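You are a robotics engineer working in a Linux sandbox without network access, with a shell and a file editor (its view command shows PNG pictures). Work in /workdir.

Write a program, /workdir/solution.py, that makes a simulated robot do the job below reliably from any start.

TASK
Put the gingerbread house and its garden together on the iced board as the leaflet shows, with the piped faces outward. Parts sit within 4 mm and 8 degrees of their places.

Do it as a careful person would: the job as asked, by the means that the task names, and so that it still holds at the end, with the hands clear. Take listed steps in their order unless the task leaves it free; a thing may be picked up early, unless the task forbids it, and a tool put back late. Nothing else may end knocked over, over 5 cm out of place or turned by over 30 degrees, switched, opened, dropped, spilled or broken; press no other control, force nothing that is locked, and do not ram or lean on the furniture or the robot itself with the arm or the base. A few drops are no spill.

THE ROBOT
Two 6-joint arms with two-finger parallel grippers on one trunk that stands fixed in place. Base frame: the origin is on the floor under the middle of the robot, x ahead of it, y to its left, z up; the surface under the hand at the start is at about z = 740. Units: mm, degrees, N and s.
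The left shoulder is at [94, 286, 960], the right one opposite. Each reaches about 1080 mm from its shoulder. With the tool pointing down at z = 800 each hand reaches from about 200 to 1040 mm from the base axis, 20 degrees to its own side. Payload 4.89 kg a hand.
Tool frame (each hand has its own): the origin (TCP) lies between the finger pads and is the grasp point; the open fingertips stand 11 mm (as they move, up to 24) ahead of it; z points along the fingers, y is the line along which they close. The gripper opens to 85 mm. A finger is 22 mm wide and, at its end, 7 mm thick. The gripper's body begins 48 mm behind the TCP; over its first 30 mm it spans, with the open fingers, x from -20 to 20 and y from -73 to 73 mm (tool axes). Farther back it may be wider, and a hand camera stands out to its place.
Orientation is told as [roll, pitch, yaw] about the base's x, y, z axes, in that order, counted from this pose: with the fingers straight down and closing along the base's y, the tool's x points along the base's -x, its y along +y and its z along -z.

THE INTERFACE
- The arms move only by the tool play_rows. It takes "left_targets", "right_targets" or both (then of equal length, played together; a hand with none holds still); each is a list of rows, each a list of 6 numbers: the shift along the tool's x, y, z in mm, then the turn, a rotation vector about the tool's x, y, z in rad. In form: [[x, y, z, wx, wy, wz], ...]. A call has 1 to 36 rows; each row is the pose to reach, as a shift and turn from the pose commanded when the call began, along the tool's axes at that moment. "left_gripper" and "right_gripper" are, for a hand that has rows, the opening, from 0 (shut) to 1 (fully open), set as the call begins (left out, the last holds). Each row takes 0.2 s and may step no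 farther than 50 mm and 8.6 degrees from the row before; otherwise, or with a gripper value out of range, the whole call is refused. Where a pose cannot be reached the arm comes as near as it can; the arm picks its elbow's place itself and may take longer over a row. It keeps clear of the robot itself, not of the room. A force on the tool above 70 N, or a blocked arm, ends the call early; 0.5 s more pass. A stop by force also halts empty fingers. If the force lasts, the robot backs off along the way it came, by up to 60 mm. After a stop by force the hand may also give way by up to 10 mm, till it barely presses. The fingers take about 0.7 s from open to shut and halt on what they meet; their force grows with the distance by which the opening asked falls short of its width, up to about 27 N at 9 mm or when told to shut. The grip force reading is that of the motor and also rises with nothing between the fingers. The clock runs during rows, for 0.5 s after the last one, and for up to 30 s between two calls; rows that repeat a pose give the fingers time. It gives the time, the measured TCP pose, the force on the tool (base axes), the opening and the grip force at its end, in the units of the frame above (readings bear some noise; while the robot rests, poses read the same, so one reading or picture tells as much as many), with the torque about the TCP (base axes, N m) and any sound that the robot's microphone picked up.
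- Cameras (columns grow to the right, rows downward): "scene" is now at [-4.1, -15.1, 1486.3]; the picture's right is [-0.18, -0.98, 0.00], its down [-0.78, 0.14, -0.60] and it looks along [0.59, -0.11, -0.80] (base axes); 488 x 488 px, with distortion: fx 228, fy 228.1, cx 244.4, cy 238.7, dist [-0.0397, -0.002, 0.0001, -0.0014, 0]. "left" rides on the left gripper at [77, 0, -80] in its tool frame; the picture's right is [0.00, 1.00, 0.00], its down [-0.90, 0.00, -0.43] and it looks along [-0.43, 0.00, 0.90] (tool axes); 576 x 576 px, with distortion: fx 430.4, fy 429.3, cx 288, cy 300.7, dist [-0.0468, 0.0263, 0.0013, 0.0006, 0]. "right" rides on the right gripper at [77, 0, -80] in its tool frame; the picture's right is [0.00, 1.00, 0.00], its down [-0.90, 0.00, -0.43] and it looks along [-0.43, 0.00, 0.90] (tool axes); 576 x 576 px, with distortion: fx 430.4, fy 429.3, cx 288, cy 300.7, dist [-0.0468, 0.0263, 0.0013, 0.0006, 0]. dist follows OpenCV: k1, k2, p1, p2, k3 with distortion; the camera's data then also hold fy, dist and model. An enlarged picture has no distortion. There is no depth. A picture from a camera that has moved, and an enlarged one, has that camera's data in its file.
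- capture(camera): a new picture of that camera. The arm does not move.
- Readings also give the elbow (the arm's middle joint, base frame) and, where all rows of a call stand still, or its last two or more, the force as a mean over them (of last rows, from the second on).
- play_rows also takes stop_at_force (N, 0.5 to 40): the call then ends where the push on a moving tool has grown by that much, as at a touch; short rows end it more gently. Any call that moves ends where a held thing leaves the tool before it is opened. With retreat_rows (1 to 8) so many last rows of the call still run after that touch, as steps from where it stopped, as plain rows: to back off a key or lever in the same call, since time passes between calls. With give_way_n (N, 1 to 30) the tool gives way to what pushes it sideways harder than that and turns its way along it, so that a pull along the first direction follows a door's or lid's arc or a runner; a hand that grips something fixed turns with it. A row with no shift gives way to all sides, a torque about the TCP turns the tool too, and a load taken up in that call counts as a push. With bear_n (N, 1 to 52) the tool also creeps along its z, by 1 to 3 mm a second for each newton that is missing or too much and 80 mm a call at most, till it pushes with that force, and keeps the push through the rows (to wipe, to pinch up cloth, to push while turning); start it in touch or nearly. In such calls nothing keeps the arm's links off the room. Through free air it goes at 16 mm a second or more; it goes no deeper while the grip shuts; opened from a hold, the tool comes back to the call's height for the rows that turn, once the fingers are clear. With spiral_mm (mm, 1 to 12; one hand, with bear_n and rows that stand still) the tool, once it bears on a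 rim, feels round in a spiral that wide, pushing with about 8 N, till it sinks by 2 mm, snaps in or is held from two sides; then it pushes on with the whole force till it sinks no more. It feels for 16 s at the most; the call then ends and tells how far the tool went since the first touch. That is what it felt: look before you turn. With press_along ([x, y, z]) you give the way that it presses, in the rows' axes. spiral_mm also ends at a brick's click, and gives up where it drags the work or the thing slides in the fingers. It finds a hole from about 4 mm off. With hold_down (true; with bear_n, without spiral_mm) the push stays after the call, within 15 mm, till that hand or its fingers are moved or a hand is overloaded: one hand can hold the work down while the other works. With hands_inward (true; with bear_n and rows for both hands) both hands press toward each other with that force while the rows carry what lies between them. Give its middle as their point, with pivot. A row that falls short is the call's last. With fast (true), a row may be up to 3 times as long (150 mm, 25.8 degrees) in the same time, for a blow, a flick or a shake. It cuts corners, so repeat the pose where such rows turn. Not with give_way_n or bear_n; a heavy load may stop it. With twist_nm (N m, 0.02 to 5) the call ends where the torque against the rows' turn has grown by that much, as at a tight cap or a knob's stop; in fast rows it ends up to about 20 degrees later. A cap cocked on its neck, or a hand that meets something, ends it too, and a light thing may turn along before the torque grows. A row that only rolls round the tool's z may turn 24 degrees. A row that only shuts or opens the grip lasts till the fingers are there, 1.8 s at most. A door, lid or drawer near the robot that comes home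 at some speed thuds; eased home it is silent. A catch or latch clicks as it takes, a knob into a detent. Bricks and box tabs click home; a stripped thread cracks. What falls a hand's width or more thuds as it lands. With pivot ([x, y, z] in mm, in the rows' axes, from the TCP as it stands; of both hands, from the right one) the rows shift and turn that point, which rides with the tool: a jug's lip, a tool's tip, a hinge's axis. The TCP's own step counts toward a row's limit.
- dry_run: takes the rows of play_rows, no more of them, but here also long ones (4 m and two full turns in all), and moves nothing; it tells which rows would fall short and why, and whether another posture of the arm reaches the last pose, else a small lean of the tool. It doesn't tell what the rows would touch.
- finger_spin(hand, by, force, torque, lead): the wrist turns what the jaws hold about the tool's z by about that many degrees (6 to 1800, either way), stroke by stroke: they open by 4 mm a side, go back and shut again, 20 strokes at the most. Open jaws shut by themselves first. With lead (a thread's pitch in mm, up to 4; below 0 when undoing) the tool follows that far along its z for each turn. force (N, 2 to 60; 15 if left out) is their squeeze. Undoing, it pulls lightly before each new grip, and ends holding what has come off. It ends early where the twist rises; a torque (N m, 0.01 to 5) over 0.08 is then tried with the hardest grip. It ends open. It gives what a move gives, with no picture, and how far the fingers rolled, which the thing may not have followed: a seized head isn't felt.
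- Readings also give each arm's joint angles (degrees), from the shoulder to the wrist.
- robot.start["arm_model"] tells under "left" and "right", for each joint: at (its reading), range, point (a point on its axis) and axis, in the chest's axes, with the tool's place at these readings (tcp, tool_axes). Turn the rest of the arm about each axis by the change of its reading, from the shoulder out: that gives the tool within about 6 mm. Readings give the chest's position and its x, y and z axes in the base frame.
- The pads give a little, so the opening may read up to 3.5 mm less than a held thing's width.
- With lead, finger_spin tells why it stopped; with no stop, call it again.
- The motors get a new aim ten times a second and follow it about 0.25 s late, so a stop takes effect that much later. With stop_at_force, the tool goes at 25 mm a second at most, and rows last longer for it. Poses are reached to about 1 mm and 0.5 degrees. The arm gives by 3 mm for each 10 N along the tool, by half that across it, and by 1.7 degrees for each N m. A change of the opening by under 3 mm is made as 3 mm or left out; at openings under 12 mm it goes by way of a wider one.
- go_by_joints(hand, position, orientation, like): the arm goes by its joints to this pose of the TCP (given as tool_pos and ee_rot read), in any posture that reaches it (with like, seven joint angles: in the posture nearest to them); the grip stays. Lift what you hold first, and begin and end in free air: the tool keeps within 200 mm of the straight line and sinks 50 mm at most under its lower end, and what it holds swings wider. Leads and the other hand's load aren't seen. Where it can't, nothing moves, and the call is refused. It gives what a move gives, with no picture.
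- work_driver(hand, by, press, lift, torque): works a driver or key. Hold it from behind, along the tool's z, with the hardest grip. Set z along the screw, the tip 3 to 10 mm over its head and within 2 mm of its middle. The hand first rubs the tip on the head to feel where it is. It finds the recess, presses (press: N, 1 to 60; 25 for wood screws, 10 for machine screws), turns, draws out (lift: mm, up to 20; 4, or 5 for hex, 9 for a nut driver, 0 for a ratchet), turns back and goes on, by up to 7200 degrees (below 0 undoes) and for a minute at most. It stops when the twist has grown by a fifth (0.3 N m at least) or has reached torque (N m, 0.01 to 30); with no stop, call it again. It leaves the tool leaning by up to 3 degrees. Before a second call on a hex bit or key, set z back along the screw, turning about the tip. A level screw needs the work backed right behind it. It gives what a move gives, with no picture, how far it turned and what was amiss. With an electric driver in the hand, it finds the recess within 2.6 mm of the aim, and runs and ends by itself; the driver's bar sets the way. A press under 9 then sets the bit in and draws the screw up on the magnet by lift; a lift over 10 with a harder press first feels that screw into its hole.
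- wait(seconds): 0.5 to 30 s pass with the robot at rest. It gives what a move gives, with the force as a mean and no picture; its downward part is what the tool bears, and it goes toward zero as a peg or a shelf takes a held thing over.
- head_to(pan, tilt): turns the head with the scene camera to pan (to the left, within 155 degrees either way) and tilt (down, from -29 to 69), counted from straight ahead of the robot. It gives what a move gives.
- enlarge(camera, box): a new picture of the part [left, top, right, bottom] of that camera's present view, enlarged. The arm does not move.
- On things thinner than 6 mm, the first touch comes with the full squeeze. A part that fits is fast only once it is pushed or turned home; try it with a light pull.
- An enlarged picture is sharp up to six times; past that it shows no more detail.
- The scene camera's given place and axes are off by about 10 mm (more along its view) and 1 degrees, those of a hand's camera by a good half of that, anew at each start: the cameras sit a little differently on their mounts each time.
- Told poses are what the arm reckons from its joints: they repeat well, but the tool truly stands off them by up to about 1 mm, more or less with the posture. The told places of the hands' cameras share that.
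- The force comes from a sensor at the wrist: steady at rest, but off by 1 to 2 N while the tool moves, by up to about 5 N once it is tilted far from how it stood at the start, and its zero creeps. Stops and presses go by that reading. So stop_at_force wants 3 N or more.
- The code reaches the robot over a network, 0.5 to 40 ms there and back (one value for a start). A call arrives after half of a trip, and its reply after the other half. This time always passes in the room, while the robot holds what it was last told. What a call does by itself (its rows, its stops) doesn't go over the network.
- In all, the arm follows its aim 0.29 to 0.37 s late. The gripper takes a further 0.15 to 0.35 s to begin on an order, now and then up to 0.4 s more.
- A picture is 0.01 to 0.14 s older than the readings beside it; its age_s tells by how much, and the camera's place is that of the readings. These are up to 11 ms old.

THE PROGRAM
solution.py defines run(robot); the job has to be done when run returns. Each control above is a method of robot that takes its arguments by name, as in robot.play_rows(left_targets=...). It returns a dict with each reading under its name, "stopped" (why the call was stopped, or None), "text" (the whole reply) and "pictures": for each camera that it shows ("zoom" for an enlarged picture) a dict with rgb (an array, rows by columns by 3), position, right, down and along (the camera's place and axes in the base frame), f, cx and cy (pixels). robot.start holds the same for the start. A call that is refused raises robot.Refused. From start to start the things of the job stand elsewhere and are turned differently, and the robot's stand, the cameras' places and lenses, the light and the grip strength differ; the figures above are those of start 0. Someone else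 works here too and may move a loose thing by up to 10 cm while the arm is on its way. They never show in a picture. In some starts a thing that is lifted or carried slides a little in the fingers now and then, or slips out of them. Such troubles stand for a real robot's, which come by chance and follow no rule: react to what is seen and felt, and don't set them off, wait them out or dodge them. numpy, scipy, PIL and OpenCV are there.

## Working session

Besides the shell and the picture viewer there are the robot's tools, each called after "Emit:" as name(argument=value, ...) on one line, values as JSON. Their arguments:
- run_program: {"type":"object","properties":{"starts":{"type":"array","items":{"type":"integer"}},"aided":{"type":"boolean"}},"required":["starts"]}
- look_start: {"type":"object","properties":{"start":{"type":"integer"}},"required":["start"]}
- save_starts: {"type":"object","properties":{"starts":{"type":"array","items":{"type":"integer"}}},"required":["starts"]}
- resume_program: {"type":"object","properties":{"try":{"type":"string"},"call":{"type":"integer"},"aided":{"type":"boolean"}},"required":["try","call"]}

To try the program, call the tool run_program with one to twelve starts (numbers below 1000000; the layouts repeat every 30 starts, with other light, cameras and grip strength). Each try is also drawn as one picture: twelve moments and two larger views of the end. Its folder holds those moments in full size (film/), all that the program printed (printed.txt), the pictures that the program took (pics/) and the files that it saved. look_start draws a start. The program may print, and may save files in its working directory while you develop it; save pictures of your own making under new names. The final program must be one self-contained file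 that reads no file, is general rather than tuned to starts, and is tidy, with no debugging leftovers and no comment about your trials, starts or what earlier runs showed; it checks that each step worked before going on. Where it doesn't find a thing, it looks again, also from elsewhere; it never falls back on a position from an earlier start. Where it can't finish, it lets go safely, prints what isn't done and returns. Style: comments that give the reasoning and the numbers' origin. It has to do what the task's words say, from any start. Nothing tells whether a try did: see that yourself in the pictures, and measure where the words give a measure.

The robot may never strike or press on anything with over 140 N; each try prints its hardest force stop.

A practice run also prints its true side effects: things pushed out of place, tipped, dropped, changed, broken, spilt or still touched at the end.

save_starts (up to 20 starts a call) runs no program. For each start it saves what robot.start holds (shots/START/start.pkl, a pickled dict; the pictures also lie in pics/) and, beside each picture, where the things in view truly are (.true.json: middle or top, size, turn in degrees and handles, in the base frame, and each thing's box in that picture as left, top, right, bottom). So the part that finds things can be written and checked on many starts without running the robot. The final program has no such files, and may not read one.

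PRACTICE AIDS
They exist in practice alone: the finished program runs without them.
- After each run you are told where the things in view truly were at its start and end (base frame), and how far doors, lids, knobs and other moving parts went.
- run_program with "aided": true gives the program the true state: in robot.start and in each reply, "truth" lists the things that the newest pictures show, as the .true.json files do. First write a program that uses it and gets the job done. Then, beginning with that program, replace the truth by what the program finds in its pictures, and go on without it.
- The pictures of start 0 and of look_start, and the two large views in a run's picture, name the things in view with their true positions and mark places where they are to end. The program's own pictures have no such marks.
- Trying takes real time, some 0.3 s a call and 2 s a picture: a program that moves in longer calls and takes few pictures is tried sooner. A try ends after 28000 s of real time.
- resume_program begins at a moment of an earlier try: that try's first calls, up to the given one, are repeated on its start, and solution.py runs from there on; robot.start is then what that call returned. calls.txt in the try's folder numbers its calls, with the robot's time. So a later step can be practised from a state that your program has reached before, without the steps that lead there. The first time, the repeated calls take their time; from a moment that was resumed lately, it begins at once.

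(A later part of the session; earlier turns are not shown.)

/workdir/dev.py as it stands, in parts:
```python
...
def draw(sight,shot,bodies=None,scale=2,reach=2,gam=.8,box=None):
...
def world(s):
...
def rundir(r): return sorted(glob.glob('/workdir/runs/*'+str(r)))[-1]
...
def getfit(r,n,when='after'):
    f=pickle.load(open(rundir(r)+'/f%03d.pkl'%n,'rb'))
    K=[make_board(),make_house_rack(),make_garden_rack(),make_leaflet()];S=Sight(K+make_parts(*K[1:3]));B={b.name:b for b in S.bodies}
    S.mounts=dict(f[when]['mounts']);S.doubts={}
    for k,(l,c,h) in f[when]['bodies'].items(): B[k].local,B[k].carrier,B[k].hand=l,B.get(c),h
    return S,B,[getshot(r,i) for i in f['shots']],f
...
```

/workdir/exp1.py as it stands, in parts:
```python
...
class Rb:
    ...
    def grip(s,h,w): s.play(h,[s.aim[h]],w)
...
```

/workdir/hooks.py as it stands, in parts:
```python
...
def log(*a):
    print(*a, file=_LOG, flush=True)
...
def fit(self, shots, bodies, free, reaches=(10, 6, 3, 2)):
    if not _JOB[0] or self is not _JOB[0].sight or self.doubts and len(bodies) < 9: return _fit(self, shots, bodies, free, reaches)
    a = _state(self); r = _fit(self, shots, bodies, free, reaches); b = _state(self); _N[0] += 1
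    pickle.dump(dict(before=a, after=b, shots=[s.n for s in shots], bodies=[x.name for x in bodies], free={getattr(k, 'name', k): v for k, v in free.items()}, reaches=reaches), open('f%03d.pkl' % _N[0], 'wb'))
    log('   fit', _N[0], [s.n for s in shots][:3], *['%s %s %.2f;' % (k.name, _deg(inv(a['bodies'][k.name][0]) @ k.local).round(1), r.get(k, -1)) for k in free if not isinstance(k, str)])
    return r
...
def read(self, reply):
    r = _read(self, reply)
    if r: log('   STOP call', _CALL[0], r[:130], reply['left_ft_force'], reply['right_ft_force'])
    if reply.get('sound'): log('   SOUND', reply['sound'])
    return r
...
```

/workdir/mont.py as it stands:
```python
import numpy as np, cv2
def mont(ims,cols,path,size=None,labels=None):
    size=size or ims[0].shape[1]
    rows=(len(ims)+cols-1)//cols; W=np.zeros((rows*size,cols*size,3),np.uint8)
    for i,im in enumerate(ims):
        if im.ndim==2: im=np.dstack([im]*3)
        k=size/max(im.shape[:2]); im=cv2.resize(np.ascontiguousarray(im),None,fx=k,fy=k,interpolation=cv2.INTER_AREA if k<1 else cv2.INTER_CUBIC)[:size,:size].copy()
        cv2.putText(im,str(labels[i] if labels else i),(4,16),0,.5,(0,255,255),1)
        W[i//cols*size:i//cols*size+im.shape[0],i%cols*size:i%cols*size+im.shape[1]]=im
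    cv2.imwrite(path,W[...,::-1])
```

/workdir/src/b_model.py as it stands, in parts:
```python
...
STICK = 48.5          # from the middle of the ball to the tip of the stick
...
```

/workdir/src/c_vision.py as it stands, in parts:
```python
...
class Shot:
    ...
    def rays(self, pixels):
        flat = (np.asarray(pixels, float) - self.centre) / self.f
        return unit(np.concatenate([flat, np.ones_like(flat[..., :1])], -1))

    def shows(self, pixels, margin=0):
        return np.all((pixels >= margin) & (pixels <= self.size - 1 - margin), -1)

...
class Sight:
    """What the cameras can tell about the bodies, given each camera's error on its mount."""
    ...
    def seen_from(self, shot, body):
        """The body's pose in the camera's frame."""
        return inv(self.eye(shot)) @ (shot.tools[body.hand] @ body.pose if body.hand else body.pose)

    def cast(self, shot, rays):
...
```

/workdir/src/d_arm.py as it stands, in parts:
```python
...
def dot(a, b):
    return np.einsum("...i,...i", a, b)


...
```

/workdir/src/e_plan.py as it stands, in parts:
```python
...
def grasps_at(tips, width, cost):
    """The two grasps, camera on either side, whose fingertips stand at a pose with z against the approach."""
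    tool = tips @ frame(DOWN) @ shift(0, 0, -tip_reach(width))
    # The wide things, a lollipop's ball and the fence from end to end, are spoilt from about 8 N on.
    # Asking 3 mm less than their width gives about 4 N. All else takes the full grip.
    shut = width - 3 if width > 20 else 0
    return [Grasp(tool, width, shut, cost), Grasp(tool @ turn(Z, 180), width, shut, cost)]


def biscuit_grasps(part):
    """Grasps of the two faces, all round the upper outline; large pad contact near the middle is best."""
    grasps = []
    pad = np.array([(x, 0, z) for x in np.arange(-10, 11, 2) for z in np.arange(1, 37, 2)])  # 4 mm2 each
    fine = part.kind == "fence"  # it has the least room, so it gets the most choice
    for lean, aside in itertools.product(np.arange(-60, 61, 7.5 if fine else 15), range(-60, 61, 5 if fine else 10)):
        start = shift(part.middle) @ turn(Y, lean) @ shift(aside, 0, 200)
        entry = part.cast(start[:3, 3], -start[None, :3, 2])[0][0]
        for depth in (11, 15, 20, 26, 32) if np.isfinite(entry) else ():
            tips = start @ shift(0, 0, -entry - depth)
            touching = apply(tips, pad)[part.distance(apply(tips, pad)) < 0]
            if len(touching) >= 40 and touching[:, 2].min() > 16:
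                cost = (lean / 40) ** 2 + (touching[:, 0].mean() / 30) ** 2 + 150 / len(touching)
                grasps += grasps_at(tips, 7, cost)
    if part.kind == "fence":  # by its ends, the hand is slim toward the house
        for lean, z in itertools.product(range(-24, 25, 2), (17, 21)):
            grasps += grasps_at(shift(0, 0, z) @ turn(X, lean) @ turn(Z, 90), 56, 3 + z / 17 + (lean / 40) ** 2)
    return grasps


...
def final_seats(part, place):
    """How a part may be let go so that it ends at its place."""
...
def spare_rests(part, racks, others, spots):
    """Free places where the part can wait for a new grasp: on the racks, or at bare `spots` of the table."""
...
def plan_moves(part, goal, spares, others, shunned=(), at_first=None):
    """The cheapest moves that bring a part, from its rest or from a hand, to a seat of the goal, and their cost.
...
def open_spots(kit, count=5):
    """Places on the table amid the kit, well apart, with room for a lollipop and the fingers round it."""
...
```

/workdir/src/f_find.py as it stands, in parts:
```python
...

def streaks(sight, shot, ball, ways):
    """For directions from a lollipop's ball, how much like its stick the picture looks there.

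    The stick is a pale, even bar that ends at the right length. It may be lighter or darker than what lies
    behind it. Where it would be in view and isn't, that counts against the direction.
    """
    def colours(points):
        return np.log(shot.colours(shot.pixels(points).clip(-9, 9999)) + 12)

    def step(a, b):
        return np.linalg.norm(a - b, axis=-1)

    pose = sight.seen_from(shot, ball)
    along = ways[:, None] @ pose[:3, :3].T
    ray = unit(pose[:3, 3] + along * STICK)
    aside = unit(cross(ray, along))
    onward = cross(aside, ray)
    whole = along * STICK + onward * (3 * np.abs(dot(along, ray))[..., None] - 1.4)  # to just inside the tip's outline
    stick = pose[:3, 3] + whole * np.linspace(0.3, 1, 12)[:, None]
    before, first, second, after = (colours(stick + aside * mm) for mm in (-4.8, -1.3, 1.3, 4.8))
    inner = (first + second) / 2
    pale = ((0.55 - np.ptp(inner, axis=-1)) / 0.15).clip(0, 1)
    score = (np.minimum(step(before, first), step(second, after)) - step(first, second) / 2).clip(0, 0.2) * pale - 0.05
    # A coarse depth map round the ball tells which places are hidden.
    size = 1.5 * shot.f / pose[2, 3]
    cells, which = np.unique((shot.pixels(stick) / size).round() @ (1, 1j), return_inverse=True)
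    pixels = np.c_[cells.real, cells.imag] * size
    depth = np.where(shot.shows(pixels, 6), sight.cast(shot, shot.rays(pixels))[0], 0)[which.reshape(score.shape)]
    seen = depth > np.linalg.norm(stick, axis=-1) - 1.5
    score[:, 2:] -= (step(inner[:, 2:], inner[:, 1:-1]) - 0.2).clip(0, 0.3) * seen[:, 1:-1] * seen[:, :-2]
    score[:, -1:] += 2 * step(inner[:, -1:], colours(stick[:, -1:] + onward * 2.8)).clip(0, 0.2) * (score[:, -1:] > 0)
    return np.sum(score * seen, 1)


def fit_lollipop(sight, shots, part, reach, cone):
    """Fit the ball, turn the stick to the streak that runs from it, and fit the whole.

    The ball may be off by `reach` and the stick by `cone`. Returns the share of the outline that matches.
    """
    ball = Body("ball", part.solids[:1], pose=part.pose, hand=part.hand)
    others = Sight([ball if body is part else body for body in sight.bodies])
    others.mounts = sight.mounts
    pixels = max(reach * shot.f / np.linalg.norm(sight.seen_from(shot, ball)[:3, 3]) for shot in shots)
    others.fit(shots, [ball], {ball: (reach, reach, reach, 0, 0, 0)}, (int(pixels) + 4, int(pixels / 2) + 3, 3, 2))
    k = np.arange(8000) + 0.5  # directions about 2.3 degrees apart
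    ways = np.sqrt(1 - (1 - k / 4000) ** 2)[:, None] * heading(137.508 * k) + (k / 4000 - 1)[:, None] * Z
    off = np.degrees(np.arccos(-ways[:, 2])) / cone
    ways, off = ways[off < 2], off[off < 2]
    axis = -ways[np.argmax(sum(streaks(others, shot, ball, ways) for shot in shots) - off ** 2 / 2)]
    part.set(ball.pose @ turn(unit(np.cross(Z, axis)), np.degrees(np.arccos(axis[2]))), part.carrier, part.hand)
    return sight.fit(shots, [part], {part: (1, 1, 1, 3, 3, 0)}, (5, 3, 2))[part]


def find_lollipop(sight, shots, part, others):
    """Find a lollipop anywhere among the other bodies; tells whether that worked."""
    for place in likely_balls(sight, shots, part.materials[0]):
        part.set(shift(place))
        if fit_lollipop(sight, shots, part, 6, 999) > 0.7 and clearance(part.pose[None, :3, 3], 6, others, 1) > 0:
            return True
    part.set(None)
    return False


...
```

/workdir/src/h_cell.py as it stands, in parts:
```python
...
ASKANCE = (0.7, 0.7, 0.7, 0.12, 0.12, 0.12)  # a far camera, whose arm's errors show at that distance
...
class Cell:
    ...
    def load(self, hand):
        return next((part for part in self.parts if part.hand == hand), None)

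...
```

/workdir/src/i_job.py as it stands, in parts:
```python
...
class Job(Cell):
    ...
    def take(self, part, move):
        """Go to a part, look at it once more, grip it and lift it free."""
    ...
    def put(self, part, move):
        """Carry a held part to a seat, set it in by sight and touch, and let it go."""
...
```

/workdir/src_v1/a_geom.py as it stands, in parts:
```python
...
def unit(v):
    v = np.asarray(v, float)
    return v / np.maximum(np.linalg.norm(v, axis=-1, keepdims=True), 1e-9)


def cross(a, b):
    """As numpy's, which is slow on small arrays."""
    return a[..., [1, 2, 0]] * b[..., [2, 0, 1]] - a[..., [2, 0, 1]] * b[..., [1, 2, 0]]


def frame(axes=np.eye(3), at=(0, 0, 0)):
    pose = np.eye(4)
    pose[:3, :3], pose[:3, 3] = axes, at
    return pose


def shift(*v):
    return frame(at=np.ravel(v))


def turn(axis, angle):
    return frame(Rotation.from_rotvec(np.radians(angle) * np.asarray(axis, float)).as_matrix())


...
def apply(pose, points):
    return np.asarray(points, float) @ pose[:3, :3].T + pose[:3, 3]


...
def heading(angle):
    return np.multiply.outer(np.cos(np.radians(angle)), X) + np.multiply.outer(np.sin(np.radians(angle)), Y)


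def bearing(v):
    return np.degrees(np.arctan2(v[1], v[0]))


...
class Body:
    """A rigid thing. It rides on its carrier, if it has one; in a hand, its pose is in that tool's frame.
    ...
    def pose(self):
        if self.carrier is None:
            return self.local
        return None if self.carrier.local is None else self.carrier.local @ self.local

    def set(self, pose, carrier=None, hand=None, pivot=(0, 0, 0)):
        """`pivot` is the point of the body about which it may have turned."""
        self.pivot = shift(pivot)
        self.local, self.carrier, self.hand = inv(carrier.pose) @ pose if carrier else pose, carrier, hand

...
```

```bash
cd /workdir; rm -rf src_v2; cp -r src src_v2; python3 - <<'E'
import re
p='src/e_plan.py';s=open(p).read()
s=s.replace('''    if part.kind == "fence":  # by its ends, the hand is slim toward the house
        for lean, z in itertools.product(range(-24, 25, 2), (17, 21)):
            grasps += grasps_at(shift(0, 0, z) @ turn(X, lean) @ turn(Z, 90), 56, 3 + z / 17 + (lean / 40) ** 2)
''','')
s=s.replace('''    # The wide things, a lollipop's ball and the fence from end to end, are spoilt from about 8 N on.
    # Asking 3 mm less than their width gives about 4 N. All else takes the full grip.
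''','''    # A lollipop's ball keeps a dent from about 8 N on; asking 3 mm less than its width gives about 4 N.
    # The thin things take the full grip.
''')
open(p,'w').write(s)
E
cat > planf.py <<'E'
from dev import *
def desc(p,m):
    t=m.put.pose@m.grasp.tool;t0=m.take.pose@m.grasp.tool
    return '%s%d/%d'%(m.hand[0].upper(),np.degrees(np.arccos(-t0[2,2].clip(-1,1))),np.degrees(np.arccos(-t[2,2].clip(-1,1))))+('T' if p.kind=='lollipop' and m.put.pose[2,3]<765 else '')+('s%.1f'%m.put.cost if m.put.cost else '')
first,last=map(int,sys.argv[1:3])
for s in map(int,sys.argv[3:]):
    K,P=world(s);out=[];t0=time.time();spots=open_spots(K)
    for i,p in enumerate(P):
        if p.pose is None: out.append('-');continue
        if first<=i<=last:
            others=[b for b in K+P if b is not p and b.pose is not None];args=p,final_seats(p,K[0].pose@p.place),spare_rests(p,K[1:3],others,spots),others
            c,mv=plan_moves(*args);out.append('+'.join(desc(p,m) for m in mv)+'(%.0f)'%c)
        p.set(K[0].pose@p.place)
    print(s,K[0].pose[:2,3].round(),round(bearing(K[0].pose[:3,0])),'  '.join(out),'%.0fs'%(time.time()-t0),flush=True)
E
export OMP_NUM_THREADS=1 OPENBLAS_NUM_THREADS=1; (python3 planf.py 9 9 $(seq 0 14) > o1.txt &  python3 planf.py 9 9 $(seq 15 29) > o2.txt; wait); cat o1.txt o2.txt
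```

```text
0 [709. -69.] 101 L45/45s3.3(10) 2s
1 [ 815. -231.] 78 R29/30s3.3(12) 2s
2 [858. -97.] -2 R29/30s3.3(12) 2s
3 [743. -91.] 93 L45/45s3.3(10) 2s
4 [ 822. -251.] -82 R29/30s3.3(11) 2s
5 [ 685. -300.] -90 R37/37s3.3(11) 3s
6 [ 773. -176.] 85 R29/30s3.3(12) 2s
7 [ 760. -107.] -176 L29/30s3.3(11) 3s
8 [ 765. -197.] 85 L52/52s2.0(11) 3s
9 [ 834. -166.] -162 L29/30s3.3(13) 4s
10 [755. 112.] -129 L45/45s3.3(10) 3s
11 [ 786. -125.] 86 L45/45s3.3(10) 3s
12 [775. -83.] 92 L45/45s3.3(10) 2s
13 [ 798. -238.] -4 R22/22s2.0(13) 2s
14 [ 750. -109.] 91 L45/45s3.3(10) 2s
15 [ 757. -214.] 86 L52/52s2.0(11) 2s
16 [ 764. -181.] 92 L45/45s3.3(10) 2s
17 [ 809. -134.] 88 R29/30s3.3(11) 2s
18 [ 688. -168.] 80 L45/45s3.3(10) 3s
19 [805. -95.] 5 L22/22s3.3(17) 5s
20 [ 785. -152.] 90 R29/30s3.3(12) 1s
21 [815. -54.] 89 R37/37s3.3(18) 3s
22 [ 811. -244.] -90 R29/30s3.3(11)  - 1s
23 [ 785. -214.] 78 R29/30s3.3(12) 1s
24 [ 794. -142.] 91 L45/45s3.3(10) 1s
25 [ 792. -185.] -95 L29/30s3.3(11) 1s
26 [ 751. -173.] 77 R29/30s3.3(11)  - 2s
27 [845. -64.] 26 R30/30s3.3(14) 4s
28 [ 827. -270.] 86 R29/30s3.3(12) 3s
29 [790. -90.] 87 L45/45s3.3(10) 1s
```

```bash
cd /workdir; python3 - <<'E'
def sub(p,a,b):
    s=open(p).read(); assert s.count(a)==1,(p,a,s.count(a)); open(p,'w').write(s.replace(a,b))
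# --- lollipop fit
p='src/f_find.py';s=open(p).read()
i=s.index('def fit_lollipop');j=s.index('def find_lollipop')
s=s[:i]+'''def fit_lollipop(sight, shots, part, cameras, trust):
    """Fit the ball, turn the stick to the streak that runs from it, and fit the whole.

    The `cameras` are trued on the ball, so that each of them sees the stick start at the right place. To leave
    its old direction, the stick needs a streak that is better by `trust`. Returns the share of the outline matched.
    """
    ball = Body("ball", part.solids[:1], pose=shift(part.pose[:3, 3]), hand=part.hand)
    others = Sight([ball if body is part else body for body in sight.bodies])
    others.mounts = sight.mounts
    pixels = int(max(6 * shot.f / np.linalg.norm(sight.seen_from(shot, ball)[:3, 3]) for shot in shots))
    others.fit(shots, [ball], {ball: (5, 1 if part.hand else 5, 5, 0, 0, 0), **cameras}, (pixels + 4, pixels // 2 + 3, 4, 2))
    k = np.arange(8000) + 0.5  # directions about 2.3 degrees apart
    ways = np.sqrt(1 - (1 - k / 4000) ** 2)[:, None] * heading(137.508 * k) + (k / 4000 - 1)[:, None] * Z
    off = np.degrees(np.arccos(-ways @ part.pose[:3, 2]))
    if trust:
        ways, off = ways[off < 70], off[off < 70]
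    axis = -ways[np.argmax(sum(streaks(others, shot, ball, ways) for shot in shots) - trust * np.minimum(off / 15, 1) ** 2)]
    axis = axis @ part.pose[:3, :3]
    part.set(ball.pose @ frame(part.pose[:3, :3]) @ turn(unit(np.cross(Z, axis)), np.degrees(np.arccos(axis[2]))),
             part.carrier, part.hand)
    return sight.fit(shots, [part], {part: (0.5, 0.5, 0.5, 3, 3, 0)}, (5, 3, 2))[part]


'''+s[j:]
s=s.replace('fit_lollipop(sight, shots, part, 6, 999)','fit_lollipop(sight, shots, part, {}, 0)')
open(p,'w').write(s)
E
cat > tl.py <<'E'
# tl.py: refit all logged lollipop fits; montage crops
from dev import *
def cases(runs):
    for r in runs:
        L=open(rundir(r)+'/log.txt').read().splitlines();last=None
        for l in L:
            w=l.split()
            if w and w[0]=='fit' and 'lollipop' in l:
                n=int(w[1]);f=pickle.load(open(rundir(r)+'/f%03d.pkl'%n,'rb'))
                if len(f['shots'])==3 and f['shots']!=last: yield r,n,f['bodies'][0]
                last=f['shots']
def refit(r,n,name):
    S,B,sh,f=getfit(r,n-1,'after');p=B[name];old=getfit(r,n,'after')[1][name].pose;p0=p.pose
    q=fit_lollipop(S,sh,p,{k.camera:ASKANCE for k in sh[1:]},1.2)
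    ang=lambda a,b:np.degrees(np.arccos(min(1,a[:3,2]@b[:3,2])))
    return S,p,sh,q,ang(p.pose,p0),ang(p.pose,old)
def crop(S,k,b,size):
    px=k.pixels(apply(S.seen_from(k,b),b.corners));c=(px.min(0)+px.max(0))/2;r=min(max(px.max(0)-px.min(0))*.5+50,k.size[0]/2);c=c.clip(r,k.size[0]-r);box=np.r_[c-r,c+r].astype(int)
    return draw(S,k,[b],size/(box[2]-box[0]),box=box)
if __name__=='__main__':
    ims=[];lab=[]
    for r,n,name in cases(sys.argv[2:]):
        S,p,sh,q,a0,a1=refit(r,n,name);print(r,n,'H' if p.hand else '-','%.2f moved %.1f vs old %.1f'%(q,a0,a1),flush=True)
        if a1>float(sys.argv[1]):
            for k in sh: ims.append(crop(S,k,p,200));lab.append('%s/%d'%(r[9:],n))
    mont(ims,9,'pics/a.png',200,lab)
E
export OMP_NUM_THREADS=1 OPENBLAS_NUM_THREADS=1; time python3 tl.py 3 022_start0 022_start1 022_start7 022_start19 022_start28 | sed 's/022_start//' | paste - - -
```

```text
0 74 - 0.98 moved 1.1 vs old 0.4	0 76 H 0.92 moved 1.1 vs old 1.8	0 78 H 0.88 moved 3.0 vs old 1.8
0 80 H 0.91 moved 1.4 vs old 1.8	0 82 H 0.83 moved 2.2 vs old 1.6	0 84 - 0.96 moved 1.0 vs old 2.2
0 86 - 0.97 moved 1.2 vs old 0.1	0 88 H 0.91 moved 0.6 vs old 1.2	0 90 H 0.93 moved 0.4 vs old 0.6
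0 92 H 0.88 moved 1.1 vs old 2.6	0 94 H 0.75 moved 0.5 vs old 10.2	0 98 H 0.78 moved 8.0 vs old 4.6
0 102 H 0.75 moved 1.1 vs old 4.9	0 106 H 0.89 moved 0.8 vs old 0.9	0 108 H 0.80 moved 2.8 vs old 3.2
0 110 - 0.90 moved 1.5 vs old 0.5	1 92 - 0.93 moved 1.0 vs old 0.5	1 94 H 0.95 moved 2.0 vs old 0.8
1 96 H 0.80 moved 0.6 vs old 6.9	1 98 H 0.75 moved 5.1 vs old 4.4	1 100 H 0.67 moved 0.9 vs old 0.2
1 104 - 0.79 moved 33.2 vs old 32.4	1 108 - 0.78 moved 2.9 vs old 1.4	1 110 H 0.84 moved 10.8 vs old 1.0
1 114 H 0.58 moved 40.7 vs old 48.0	1 118 H 0.53 moved 5.3 vs old 5.9	1 122 H 0.56 moved 6.5 vs old 0.9
1 126 H 0.86 moved 9.8 vs old 12.1	1 130 H 0.81 moved 2.2 vs old 8.6	1 132 H 0.91 moved 9.4 vs old 0.1
1 134 H 0.90 moved 5.2 vs old 0.6	1 136 H 0.85 moved 9.9 vs old 2.0	1 138 H 0.76 moved 7.4 vs old 3.4
1 142 H 0.92 moved 7.2 vs old 2.3	1 144 H 0.96 moved 0.6 vs old 0.4	1 146 H 0.84 moved 3.7 vs old 1.9
1 148 - 0.45 moved 58.1 vs old 52.8	7 70 - 0.92 moved 0.5 vs old 0.6	7 77 - 0.89 moved 3.1 vs old 0.2
7 79 H 0.95 moved 0.4 vs old 1.1	7 81 H 0.79 moved 5.9 vs old 2.8	7 85 H 0.58 moved 4.6 vs old 2.4
7 89 H 0.87 moved 2.7 vs old 2.2	7 93 - 0.93 moved 0.7 vs old 1.3	7 95 - 0.96 moved 1.6 vs old 0.4
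7 97 H 0.79 moved 0.7 vs old 2.3	7 99 H 0.86 moved 1.1 vs old 0.5	7 101 H 0.89 moved 0.4 vs old 0.0
7 103 H 0.81 moved 1.3 vs old 1.2	7 107 - 0.84 moved 4.9 vs old 0.2	7 111 - 0.94 moved 0.6 vs old 0.2
7 113 H 0.76 moved 2.9 vs old 1.2	7 115 H 0.91 moved 2.5 vs old 0.3	7 117 H 0.86 moved 0.6 vs old 0.5
7 119 H 0.86 moved 1.5 vs old 0.2	7 121 - 0.92 moved 0.6 vs old 0.7	19 69 - 0.97 moved 1.0 vs old 0.4
19 71 H 0.88 moved 4.0 vs old 0.4	19 73 H 0.87 moved 7.8 vs old 0.3	28 7 - 0.91 moved 3.4 vs old 0.4
28 9 H 0.89 moved 1.1 vs old 0.3	28 11 H 0.76 moved 0.6 vs old 0.7	28 15 H 0.61 moved 11.5 vs old 11.5
28 17 H 0.77 moved 1.3 vs old 5.1	28 21 H 0.70 moved 0.9 vs old 2.9	28 25 H 0.71 moved 5.9 vs old 1.6
28 29 H 0.70 moved 10.5 vs old 14.2	28 33 H 0.64 moved 9.6 vs old 2.0	28 37 H 0.66 moved 3.1 vs old 5.5
28 41 H 0.82 moved 7.7 vs old 8.1	28 45 H 0.93 moved 19.5 vs old 17.4	
real	0m50.848s
user	0m45.949s
sys	0m1.107s
```

View /workdir/pics/a.png

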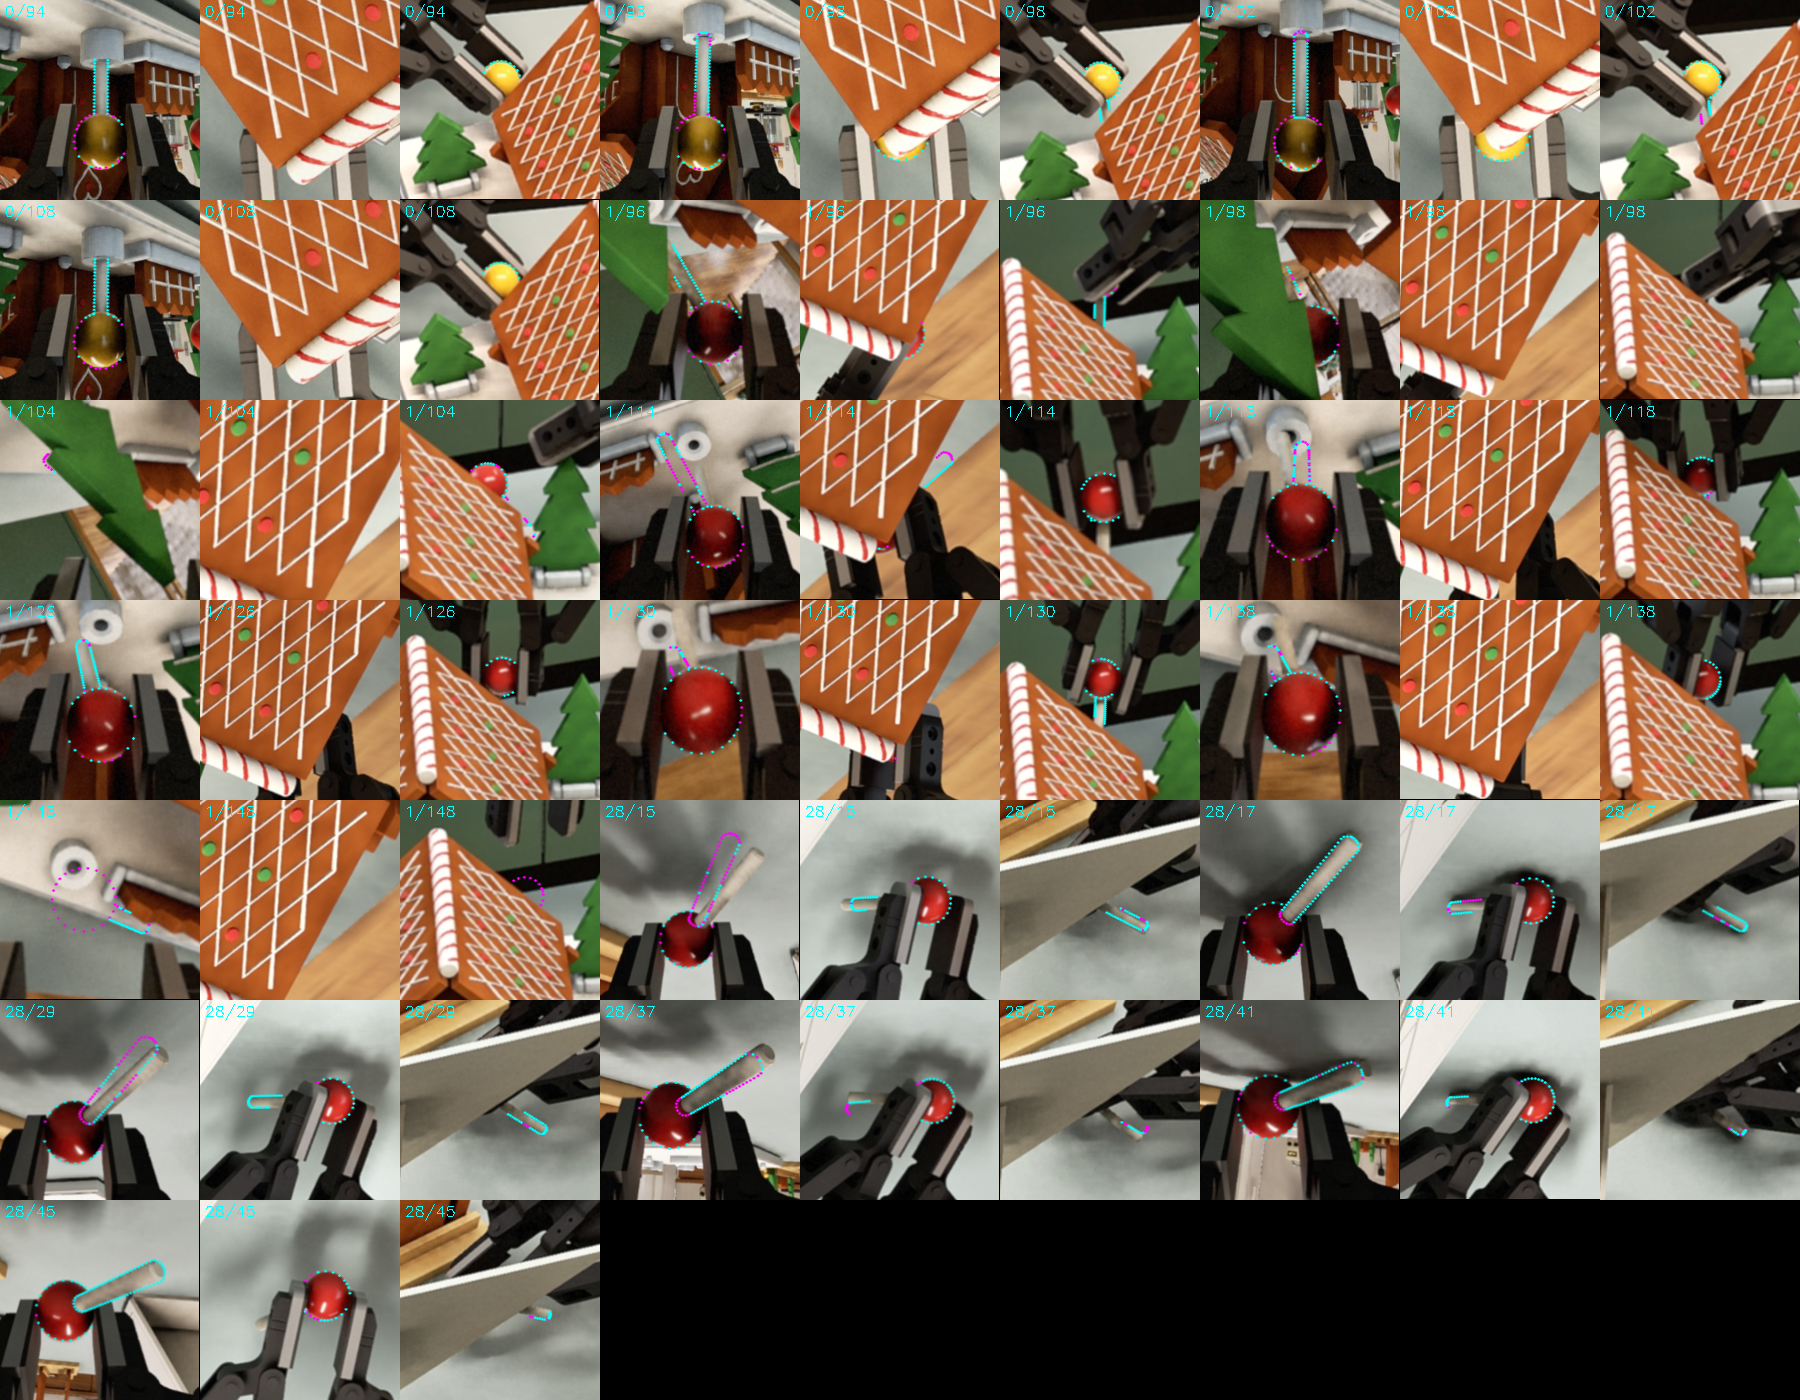

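```bash
cd /workdir; python3 - <<'E'
p='src/f_find.py';s=open(p).read()
i=s.index('def streaks');j=s.index('def fit_lollipop')
s=s[:i]+'''def streaks(sight, shot, ball, ways):
    """For directions from a lollipop's ball, how much like its stick the picture looks there.

    The stick is a pale bar that ends at the right length. It may be lighter or darker than what lies behind it,
    but unlike a shadow it has sharp edges. Where it would be in view and isn't, that counts against the direction.
    """
    def colours(points):
        return np.log(shot.colours(shot.pixels(points).clip(-9, 9999)) + 12)

    def edge(points, outward):
        """From 0 to 1, how plainly the colour changes within 1 mm of some points, more than it does on either side."""
        profile = np.array([colours(points + outward * mm) for mm in np.arange(-3, 4) * 0.7])
        steps = np.linalg.norm(profile[2:] - profile[:-2], axis=-1)
        excess = (steps[1:-1].max(0) - 0.5 * (steps[0] + steps[-1]) - 0.015).clip(0)
        return excess / (excess + 0.05)

    pose = sight.seen_from(shot, ball)
    along = ways[:, None] @ pose[:3, :3].T
    ray = unit(pose[:3, 3] + along * STICK)
    aside = unit(cross(ray, along))
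    onward = cross(aside, ray)
    # The tip's outline lies a little beyond its middle when it is seen at a slant.
    stick = pose[:3, 3] + (along * STICK + onward * 2.5 * np.abs(dot(along, ray))[..., None]) * np.linspace(0.3, 1, 12)[:, None]
    inner = colours(stick - onward * 1.5)
    pale = ((0.55 - np.ptp(inner, axis=-1)) / 0.15).clip(0, 1)
    left, right = (edge(stick[:, :-1] + side * aside * 3, side * aside) for side in (-1, 1))
    score = np.c_[(left + right + np.minimum(left, right)) / 3, 2 * edge(stick[:, -1:], onward)] * pale - 0.25
    # A coarse depth map round the ball tells which places are hidden.
    size = 1.5 * shot.f / pose[2, 3]
    cells, which = np.unique((shot.pixels(stick) / size).round() @ (1, 1j), return_inverse=True)
    pixels = np.c_[cells.real, cells.imag] * size
    depth = np.where(shot.shows(pixels, 6), sight.cast(shot, shot.rays(pixels))[0], 0)[which.reshape(score.shape)]
    seen = depth > np.linalg.norm(stick, axis=-1) - 1.5
    score[:, 2:] -= 3 * (np.linalg.norm(inner[:, 2:] - inner[:, 1:-1], axis=-1) - 0.2).clip(0, 0.3) * seen[:, 1:-1] * seen[:, :-2]
    return np.sum(score * seen, 1)


'''+s[j:]
open(p,'w').write(s)
E
sed -i 's/for k in sh\[1:\]},1.2)/for k in sh[1:]},3)/' tl.py
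export OMP_NUM_THREADS=1 OPENBLAS_NUM_THREADS=1; time python3 tl.py 3 022_start0 022_start1 022_start7 022_start19 022_start28 | sed 's/022_start//; s/moved//; s/vs old//' | paste - - - - -
```

```text
0 74 - 0.98  0.9  0.5	0 76 H 0.92  1.1  1.8	0 78 H 0.89  2.2  0.9	0 80 H 0.94  0.4  0.9	0 82 H 0.83  3.0  4.0
0 84 - 0.96  0.6  1.4	0 86 - 0.97  1.2  0.1	0 88 H 0.91  0.7  1.4	0 90 H 0.92  0.1  0.9	0 92 H 0.88  1.1  2.6
0 94 H 0.78  40.2  50.3	0 98 H 0.67  1.6  2.3	0 102 H 0.73  0.8  4.3	0 106 H 0.86  0.5  0.5	0 108 H 0.78  2.4  1.9
0 110 - 0.93  5.3  5.2	1 92 - 0.94  1.2  0.9	1 94 H 0.95  2.0  0.8	1 96 H 0.76  4.8  10.7	1 98 H 0.53  50.4  50.4
1 100 H 0.48  10.0  10.9	1 104 - 0.60  34.3  33.6	1 108 - 0.77  5.8  3.0	1 110 H 0.84  10.8  1.0	1 114 H 0.86  4.9  4.7
1 118 H 0.77  5.5  10.5	1 122 H 0.86  12.1  19.0	1 126 H 0.58  2.2  5.1	1 130 H 0.86  14.8  24.2	1 132 H 0.97  28.3  21.3
1 134 H 0.88  6.1  1.5	1 136 H 0.97  17.4  10.7	1 138 H 0.78  4.2  8.1	1 142 H 0.83  15.6  10.9	1 144 H 0.96  0.4  0.6
1 146 H 0.92  0.9  2.1	1 148 - 0.36  66.4  60.4	7 70 - 0.92  0.5  0.6	7 77 - 0.89  3.1  0.2	7 79 H 0.88  7.1  8.5
7 81 H 0.79  9.2  0.6	7 85 H 0.84  6.0  5.8	7 89 H 0.92  3.7  3.2	7 93 - 0.93  0.7  1.3	7 95 - 0.96  1.6  0.4
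7 97 H 0.79  0.7  2.3	7 99 H 0.89  1.2  0.5	7 101 H 0.90  0.5  0.1	7 103 H 0.80  1.9  0.7	7 107 - 0.83  5.2  0.6
7 111 - 0.94  0.6  0.2	7 113 H 0.80  3.0  1.3	7 115 H 0.92  2.4  0.3	7 117 H 0.85  0.3  0.2	7 119 H 0.87  1.3  0.3
7 121 - 0.90  1.1  0.1	19 69 - 0.97  1.0  0.4	19 71 H 0.92  5.7  2.6	19 73 H 0.90  8.1  0.6	28 7 - 0.95  3.7  0.7
28 9 H 0.89  1.0  0.3	28 11 H 0.84  1.3  0.9	28 15 H 0.91  0.6  0.9	28 17 H 0.77  1.3  5.1	28 21 H 0.78  7.5  10.2
28 25 H 0.82  3.9  7.0	28 29 H 0.90  10.5  15.6	28 33 H 0.80  12.6  10.6	28 37 H 0.87  10.8  13.2	28 41 H 0.80  6.7  7.2
28 45 H 0.63  32.0  29.8				
real	0m52.720s
user	0m49.120s
sys	0m0.758s
```

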